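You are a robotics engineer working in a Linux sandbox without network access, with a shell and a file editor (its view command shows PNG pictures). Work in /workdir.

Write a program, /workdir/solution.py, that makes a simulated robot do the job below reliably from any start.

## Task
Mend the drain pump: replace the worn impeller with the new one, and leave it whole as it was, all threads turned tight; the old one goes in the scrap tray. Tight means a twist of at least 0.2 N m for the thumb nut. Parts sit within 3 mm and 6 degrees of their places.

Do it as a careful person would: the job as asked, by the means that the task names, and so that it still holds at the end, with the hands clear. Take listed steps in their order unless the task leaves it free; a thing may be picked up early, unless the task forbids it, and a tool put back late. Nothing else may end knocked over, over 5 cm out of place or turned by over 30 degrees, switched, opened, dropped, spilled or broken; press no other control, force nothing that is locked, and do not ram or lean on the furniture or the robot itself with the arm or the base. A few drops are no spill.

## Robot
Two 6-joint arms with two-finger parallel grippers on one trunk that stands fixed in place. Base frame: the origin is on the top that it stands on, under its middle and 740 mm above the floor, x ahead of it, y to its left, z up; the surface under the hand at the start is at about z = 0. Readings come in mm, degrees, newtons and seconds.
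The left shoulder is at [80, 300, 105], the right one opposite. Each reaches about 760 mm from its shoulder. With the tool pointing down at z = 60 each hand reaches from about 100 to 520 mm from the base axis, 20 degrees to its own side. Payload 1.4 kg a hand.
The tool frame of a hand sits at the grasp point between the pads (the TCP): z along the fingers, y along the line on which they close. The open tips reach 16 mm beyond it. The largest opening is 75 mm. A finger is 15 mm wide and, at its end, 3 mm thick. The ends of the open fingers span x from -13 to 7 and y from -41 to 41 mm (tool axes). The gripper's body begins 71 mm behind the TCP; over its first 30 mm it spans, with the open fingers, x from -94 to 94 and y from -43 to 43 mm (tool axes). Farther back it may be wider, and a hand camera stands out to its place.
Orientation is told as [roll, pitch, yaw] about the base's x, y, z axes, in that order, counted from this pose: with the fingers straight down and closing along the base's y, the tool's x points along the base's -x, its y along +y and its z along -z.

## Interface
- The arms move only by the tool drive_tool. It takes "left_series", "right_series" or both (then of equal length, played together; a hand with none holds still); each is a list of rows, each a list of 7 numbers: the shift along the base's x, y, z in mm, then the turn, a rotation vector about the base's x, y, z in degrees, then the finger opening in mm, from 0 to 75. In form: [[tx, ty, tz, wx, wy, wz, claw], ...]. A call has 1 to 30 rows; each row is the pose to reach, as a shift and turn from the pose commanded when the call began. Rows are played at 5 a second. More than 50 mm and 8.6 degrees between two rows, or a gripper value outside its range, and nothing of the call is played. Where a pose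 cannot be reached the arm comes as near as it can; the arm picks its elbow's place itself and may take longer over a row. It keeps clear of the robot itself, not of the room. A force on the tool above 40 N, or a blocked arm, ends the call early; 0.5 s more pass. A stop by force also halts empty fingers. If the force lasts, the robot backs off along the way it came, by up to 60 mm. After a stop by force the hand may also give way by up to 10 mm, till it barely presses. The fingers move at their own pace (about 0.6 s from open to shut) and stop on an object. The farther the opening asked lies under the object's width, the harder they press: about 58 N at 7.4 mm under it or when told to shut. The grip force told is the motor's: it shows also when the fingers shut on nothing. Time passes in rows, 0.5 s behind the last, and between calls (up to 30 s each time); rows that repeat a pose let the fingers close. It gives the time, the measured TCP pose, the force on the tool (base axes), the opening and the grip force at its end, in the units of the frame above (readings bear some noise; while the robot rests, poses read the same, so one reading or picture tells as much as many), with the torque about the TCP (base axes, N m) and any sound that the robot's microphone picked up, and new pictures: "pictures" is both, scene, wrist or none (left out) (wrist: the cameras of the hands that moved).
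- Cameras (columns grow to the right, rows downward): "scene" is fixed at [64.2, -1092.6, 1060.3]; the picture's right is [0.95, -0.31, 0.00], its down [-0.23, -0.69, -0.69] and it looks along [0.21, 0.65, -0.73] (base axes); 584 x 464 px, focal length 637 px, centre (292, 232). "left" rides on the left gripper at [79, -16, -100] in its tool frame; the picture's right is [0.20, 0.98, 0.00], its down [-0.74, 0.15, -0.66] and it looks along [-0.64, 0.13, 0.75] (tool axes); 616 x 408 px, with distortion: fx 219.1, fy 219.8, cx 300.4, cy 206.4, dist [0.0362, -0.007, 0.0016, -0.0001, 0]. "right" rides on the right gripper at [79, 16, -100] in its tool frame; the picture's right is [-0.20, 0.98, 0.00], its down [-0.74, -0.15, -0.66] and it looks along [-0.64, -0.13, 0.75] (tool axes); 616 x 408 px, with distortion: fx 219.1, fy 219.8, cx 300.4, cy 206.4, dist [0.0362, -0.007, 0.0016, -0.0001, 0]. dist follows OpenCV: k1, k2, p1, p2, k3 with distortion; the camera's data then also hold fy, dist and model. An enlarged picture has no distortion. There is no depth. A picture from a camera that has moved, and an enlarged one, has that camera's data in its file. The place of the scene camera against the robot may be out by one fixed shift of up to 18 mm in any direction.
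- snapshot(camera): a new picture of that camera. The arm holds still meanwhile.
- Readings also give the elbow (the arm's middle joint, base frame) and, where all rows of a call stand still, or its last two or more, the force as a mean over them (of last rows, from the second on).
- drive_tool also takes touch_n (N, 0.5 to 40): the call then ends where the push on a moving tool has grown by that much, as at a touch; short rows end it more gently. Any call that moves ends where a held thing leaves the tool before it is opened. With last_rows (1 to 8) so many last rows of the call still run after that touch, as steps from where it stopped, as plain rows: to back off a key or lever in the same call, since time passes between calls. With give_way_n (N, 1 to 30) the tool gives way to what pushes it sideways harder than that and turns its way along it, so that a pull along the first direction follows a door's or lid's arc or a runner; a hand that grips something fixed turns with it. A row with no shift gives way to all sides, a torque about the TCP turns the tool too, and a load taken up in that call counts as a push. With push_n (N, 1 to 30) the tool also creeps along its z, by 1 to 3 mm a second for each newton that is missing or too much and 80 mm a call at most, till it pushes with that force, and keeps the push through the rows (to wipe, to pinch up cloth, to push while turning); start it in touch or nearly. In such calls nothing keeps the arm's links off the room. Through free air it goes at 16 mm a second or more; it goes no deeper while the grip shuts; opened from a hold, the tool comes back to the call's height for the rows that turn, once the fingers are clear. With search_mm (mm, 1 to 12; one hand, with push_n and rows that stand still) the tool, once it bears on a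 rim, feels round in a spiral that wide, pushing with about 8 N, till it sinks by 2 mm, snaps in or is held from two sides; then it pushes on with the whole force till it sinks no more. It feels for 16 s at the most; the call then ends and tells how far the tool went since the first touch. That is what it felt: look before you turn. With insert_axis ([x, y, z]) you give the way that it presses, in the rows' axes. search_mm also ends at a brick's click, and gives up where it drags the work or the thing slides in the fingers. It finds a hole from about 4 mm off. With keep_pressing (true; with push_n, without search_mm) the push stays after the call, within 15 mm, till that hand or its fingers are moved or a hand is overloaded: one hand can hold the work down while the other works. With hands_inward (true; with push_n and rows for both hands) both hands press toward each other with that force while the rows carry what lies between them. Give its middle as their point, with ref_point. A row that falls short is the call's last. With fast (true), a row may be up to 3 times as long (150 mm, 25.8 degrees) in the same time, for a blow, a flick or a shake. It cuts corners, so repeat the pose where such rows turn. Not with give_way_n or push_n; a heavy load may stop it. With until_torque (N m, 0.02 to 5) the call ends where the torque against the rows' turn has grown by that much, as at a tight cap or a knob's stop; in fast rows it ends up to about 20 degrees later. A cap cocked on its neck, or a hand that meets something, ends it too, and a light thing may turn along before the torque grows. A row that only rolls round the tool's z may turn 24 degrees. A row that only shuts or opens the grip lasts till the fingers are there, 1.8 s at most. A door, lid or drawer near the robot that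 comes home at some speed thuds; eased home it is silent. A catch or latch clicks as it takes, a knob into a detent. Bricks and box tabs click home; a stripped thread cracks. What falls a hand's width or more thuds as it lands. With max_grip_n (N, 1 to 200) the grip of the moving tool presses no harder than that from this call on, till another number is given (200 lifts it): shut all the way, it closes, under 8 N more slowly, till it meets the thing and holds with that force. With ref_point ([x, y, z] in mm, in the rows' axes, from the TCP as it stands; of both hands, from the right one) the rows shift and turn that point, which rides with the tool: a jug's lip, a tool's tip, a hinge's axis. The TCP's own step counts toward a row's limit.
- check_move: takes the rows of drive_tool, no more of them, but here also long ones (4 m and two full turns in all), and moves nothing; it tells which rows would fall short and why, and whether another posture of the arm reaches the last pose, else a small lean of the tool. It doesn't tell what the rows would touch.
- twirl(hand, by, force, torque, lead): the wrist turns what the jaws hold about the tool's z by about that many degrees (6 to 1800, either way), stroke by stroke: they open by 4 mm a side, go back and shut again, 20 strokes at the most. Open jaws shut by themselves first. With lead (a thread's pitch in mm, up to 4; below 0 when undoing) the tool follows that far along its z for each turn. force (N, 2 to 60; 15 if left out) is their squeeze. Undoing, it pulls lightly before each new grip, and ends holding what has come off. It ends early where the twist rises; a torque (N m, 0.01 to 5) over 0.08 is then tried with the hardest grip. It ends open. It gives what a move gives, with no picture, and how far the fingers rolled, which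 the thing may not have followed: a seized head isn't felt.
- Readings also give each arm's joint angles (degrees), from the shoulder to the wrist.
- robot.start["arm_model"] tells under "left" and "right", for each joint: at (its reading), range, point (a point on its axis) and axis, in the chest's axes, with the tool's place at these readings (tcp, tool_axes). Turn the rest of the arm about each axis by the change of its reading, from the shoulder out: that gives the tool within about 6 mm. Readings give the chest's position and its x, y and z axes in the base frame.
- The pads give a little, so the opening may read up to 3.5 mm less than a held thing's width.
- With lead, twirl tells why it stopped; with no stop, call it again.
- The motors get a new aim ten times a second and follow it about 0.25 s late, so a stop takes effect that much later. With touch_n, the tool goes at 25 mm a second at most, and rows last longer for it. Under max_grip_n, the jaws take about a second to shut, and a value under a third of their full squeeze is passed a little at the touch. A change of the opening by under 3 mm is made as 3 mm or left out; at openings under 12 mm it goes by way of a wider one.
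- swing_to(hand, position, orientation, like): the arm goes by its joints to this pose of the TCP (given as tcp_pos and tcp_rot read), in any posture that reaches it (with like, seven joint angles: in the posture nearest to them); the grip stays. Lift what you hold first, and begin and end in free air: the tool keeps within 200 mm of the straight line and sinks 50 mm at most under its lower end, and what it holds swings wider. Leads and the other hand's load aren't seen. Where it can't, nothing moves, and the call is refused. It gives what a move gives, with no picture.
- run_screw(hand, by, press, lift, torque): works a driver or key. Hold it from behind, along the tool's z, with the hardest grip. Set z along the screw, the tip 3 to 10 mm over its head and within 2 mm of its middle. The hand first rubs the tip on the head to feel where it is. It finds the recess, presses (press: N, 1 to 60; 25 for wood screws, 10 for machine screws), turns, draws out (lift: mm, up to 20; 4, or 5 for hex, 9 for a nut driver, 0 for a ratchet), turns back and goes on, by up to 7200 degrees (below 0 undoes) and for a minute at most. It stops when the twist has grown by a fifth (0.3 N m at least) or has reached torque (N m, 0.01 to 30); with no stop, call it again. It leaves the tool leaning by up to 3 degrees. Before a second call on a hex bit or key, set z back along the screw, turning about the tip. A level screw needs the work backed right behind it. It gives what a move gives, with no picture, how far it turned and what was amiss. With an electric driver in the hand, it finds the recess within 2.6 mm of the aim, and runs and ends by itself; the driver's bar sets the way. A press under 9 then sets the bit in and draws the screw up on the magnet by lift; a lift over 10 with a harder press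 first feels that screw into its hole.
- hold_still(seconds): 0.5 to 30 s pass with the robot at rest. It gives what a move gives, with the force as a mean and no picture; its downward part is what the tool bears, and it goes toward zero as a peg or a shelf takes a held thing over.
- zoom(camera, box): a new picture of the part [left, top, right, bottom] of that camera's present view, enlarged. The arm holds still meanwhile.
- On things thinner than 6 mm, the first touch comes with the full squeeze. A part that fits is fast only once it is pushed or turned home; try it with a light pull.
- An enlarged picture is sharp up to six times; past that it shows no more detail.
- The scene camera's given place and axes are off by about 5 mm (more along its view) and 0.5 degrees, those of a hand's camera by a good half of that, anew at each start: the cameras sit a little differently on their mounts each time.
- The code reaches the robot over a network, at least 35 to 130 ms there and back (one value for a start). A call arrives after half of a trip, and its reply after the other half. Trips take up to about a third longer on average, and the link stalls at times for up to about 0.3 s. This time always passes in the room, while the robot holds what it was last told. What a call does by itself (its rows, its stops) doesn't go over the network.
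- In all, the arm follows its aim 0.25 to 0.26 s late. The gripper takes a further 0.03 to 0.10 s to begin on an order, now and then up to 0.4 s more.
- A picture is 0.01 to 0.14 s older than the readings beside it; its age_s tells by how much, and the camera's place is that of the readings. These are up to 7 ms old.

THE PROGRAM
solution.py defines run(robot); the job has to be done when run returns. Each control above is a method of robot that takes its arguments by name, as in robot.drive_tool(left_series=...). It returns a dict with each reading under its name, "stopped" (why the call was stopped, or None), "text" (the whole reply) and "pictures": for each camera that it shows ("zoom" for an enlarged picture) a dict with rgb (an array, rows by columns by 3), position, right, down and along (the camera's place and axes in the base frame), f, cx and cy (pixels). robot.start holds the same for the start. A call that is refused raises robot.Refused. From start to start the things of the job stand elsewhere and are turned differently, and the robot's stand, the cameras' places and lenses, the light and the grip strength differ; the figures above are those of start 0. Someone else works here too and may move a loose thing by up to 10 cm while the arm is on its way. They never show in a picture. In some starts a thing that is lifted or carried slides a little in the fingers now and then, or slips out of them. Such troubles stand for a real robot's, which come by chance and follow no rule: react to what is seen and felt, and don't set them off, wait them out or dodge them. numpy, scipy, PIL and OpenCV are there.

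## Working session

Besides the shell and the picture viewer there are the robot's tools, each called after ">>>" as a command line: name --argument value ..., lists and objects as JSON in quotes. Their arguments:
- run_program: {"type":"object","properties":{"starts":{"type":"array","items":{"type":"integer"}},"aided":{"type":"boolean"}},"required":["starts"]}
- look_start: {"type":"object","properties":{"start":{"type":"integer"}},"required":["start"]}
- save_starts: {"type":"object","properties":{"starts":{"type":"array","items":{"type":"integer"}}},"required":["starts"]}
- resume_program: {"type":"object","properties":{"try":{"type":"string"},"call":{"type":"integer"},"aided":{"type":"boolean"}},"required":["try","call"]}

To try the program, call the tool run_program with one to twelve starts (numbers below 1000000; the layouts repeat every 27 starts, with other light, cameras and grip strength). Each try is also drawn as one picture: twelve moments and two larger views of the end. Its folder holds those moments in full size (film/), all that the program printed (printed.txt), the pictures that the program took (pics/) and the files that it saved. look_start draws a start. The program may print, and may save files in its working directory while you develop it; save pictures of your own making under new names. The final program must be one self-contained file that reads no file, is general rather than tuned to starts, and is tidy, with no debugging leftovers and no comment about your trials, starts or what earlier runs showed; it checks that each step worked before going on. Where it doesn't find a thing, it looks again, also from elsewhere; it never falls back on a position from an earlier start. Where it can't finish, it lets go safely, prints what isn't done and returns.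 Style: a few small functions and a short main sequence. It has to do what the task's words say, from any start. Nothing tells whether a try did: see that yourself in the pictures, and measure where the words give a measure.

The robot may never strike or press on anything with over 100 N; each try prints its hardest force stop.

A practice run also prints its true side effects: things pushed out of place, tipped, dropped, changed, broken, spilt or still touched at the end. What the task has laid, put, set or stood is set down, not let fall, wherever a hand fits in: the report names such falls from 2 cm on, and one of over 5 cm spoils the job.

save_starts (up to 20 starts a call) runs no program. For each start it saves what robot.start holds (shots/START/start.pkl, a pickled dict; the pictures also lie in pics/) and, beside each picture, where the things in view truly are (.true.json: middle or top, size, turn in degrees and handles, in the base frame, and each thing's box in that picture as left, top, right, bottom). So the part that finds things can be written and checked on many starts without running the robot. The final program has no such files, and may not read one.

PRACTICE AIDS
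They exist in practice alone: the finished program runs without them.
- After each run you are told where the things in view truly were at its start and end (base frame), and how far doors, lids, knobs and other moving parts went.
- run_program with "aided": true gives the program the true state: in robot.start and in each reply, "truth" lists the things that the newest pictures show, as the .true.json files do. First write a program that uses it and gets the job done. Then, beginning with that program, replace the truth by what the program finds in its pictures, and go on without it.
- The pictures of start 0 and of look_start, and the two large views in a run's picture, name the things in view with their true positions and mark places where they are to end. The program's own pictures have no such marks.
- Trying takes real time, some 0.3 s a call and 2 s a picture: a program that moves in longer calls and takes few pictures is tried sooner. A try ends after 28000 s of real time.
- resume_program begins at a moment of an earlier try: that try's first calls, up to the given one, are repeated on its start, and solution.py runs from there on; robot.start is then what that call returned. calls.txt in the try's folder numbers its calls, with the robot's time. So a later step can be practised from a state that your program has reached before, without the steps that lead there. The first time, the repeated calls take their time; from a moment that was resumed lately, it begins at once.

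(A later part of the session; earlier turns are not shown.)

View /tmp/m.png

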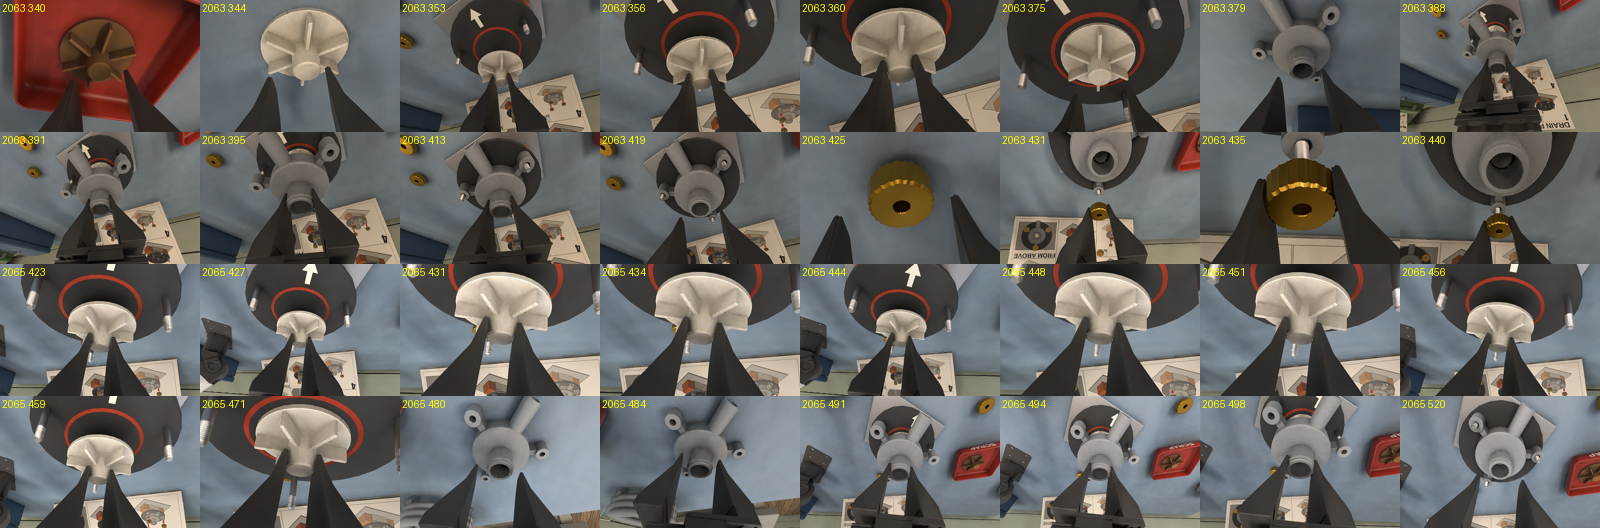

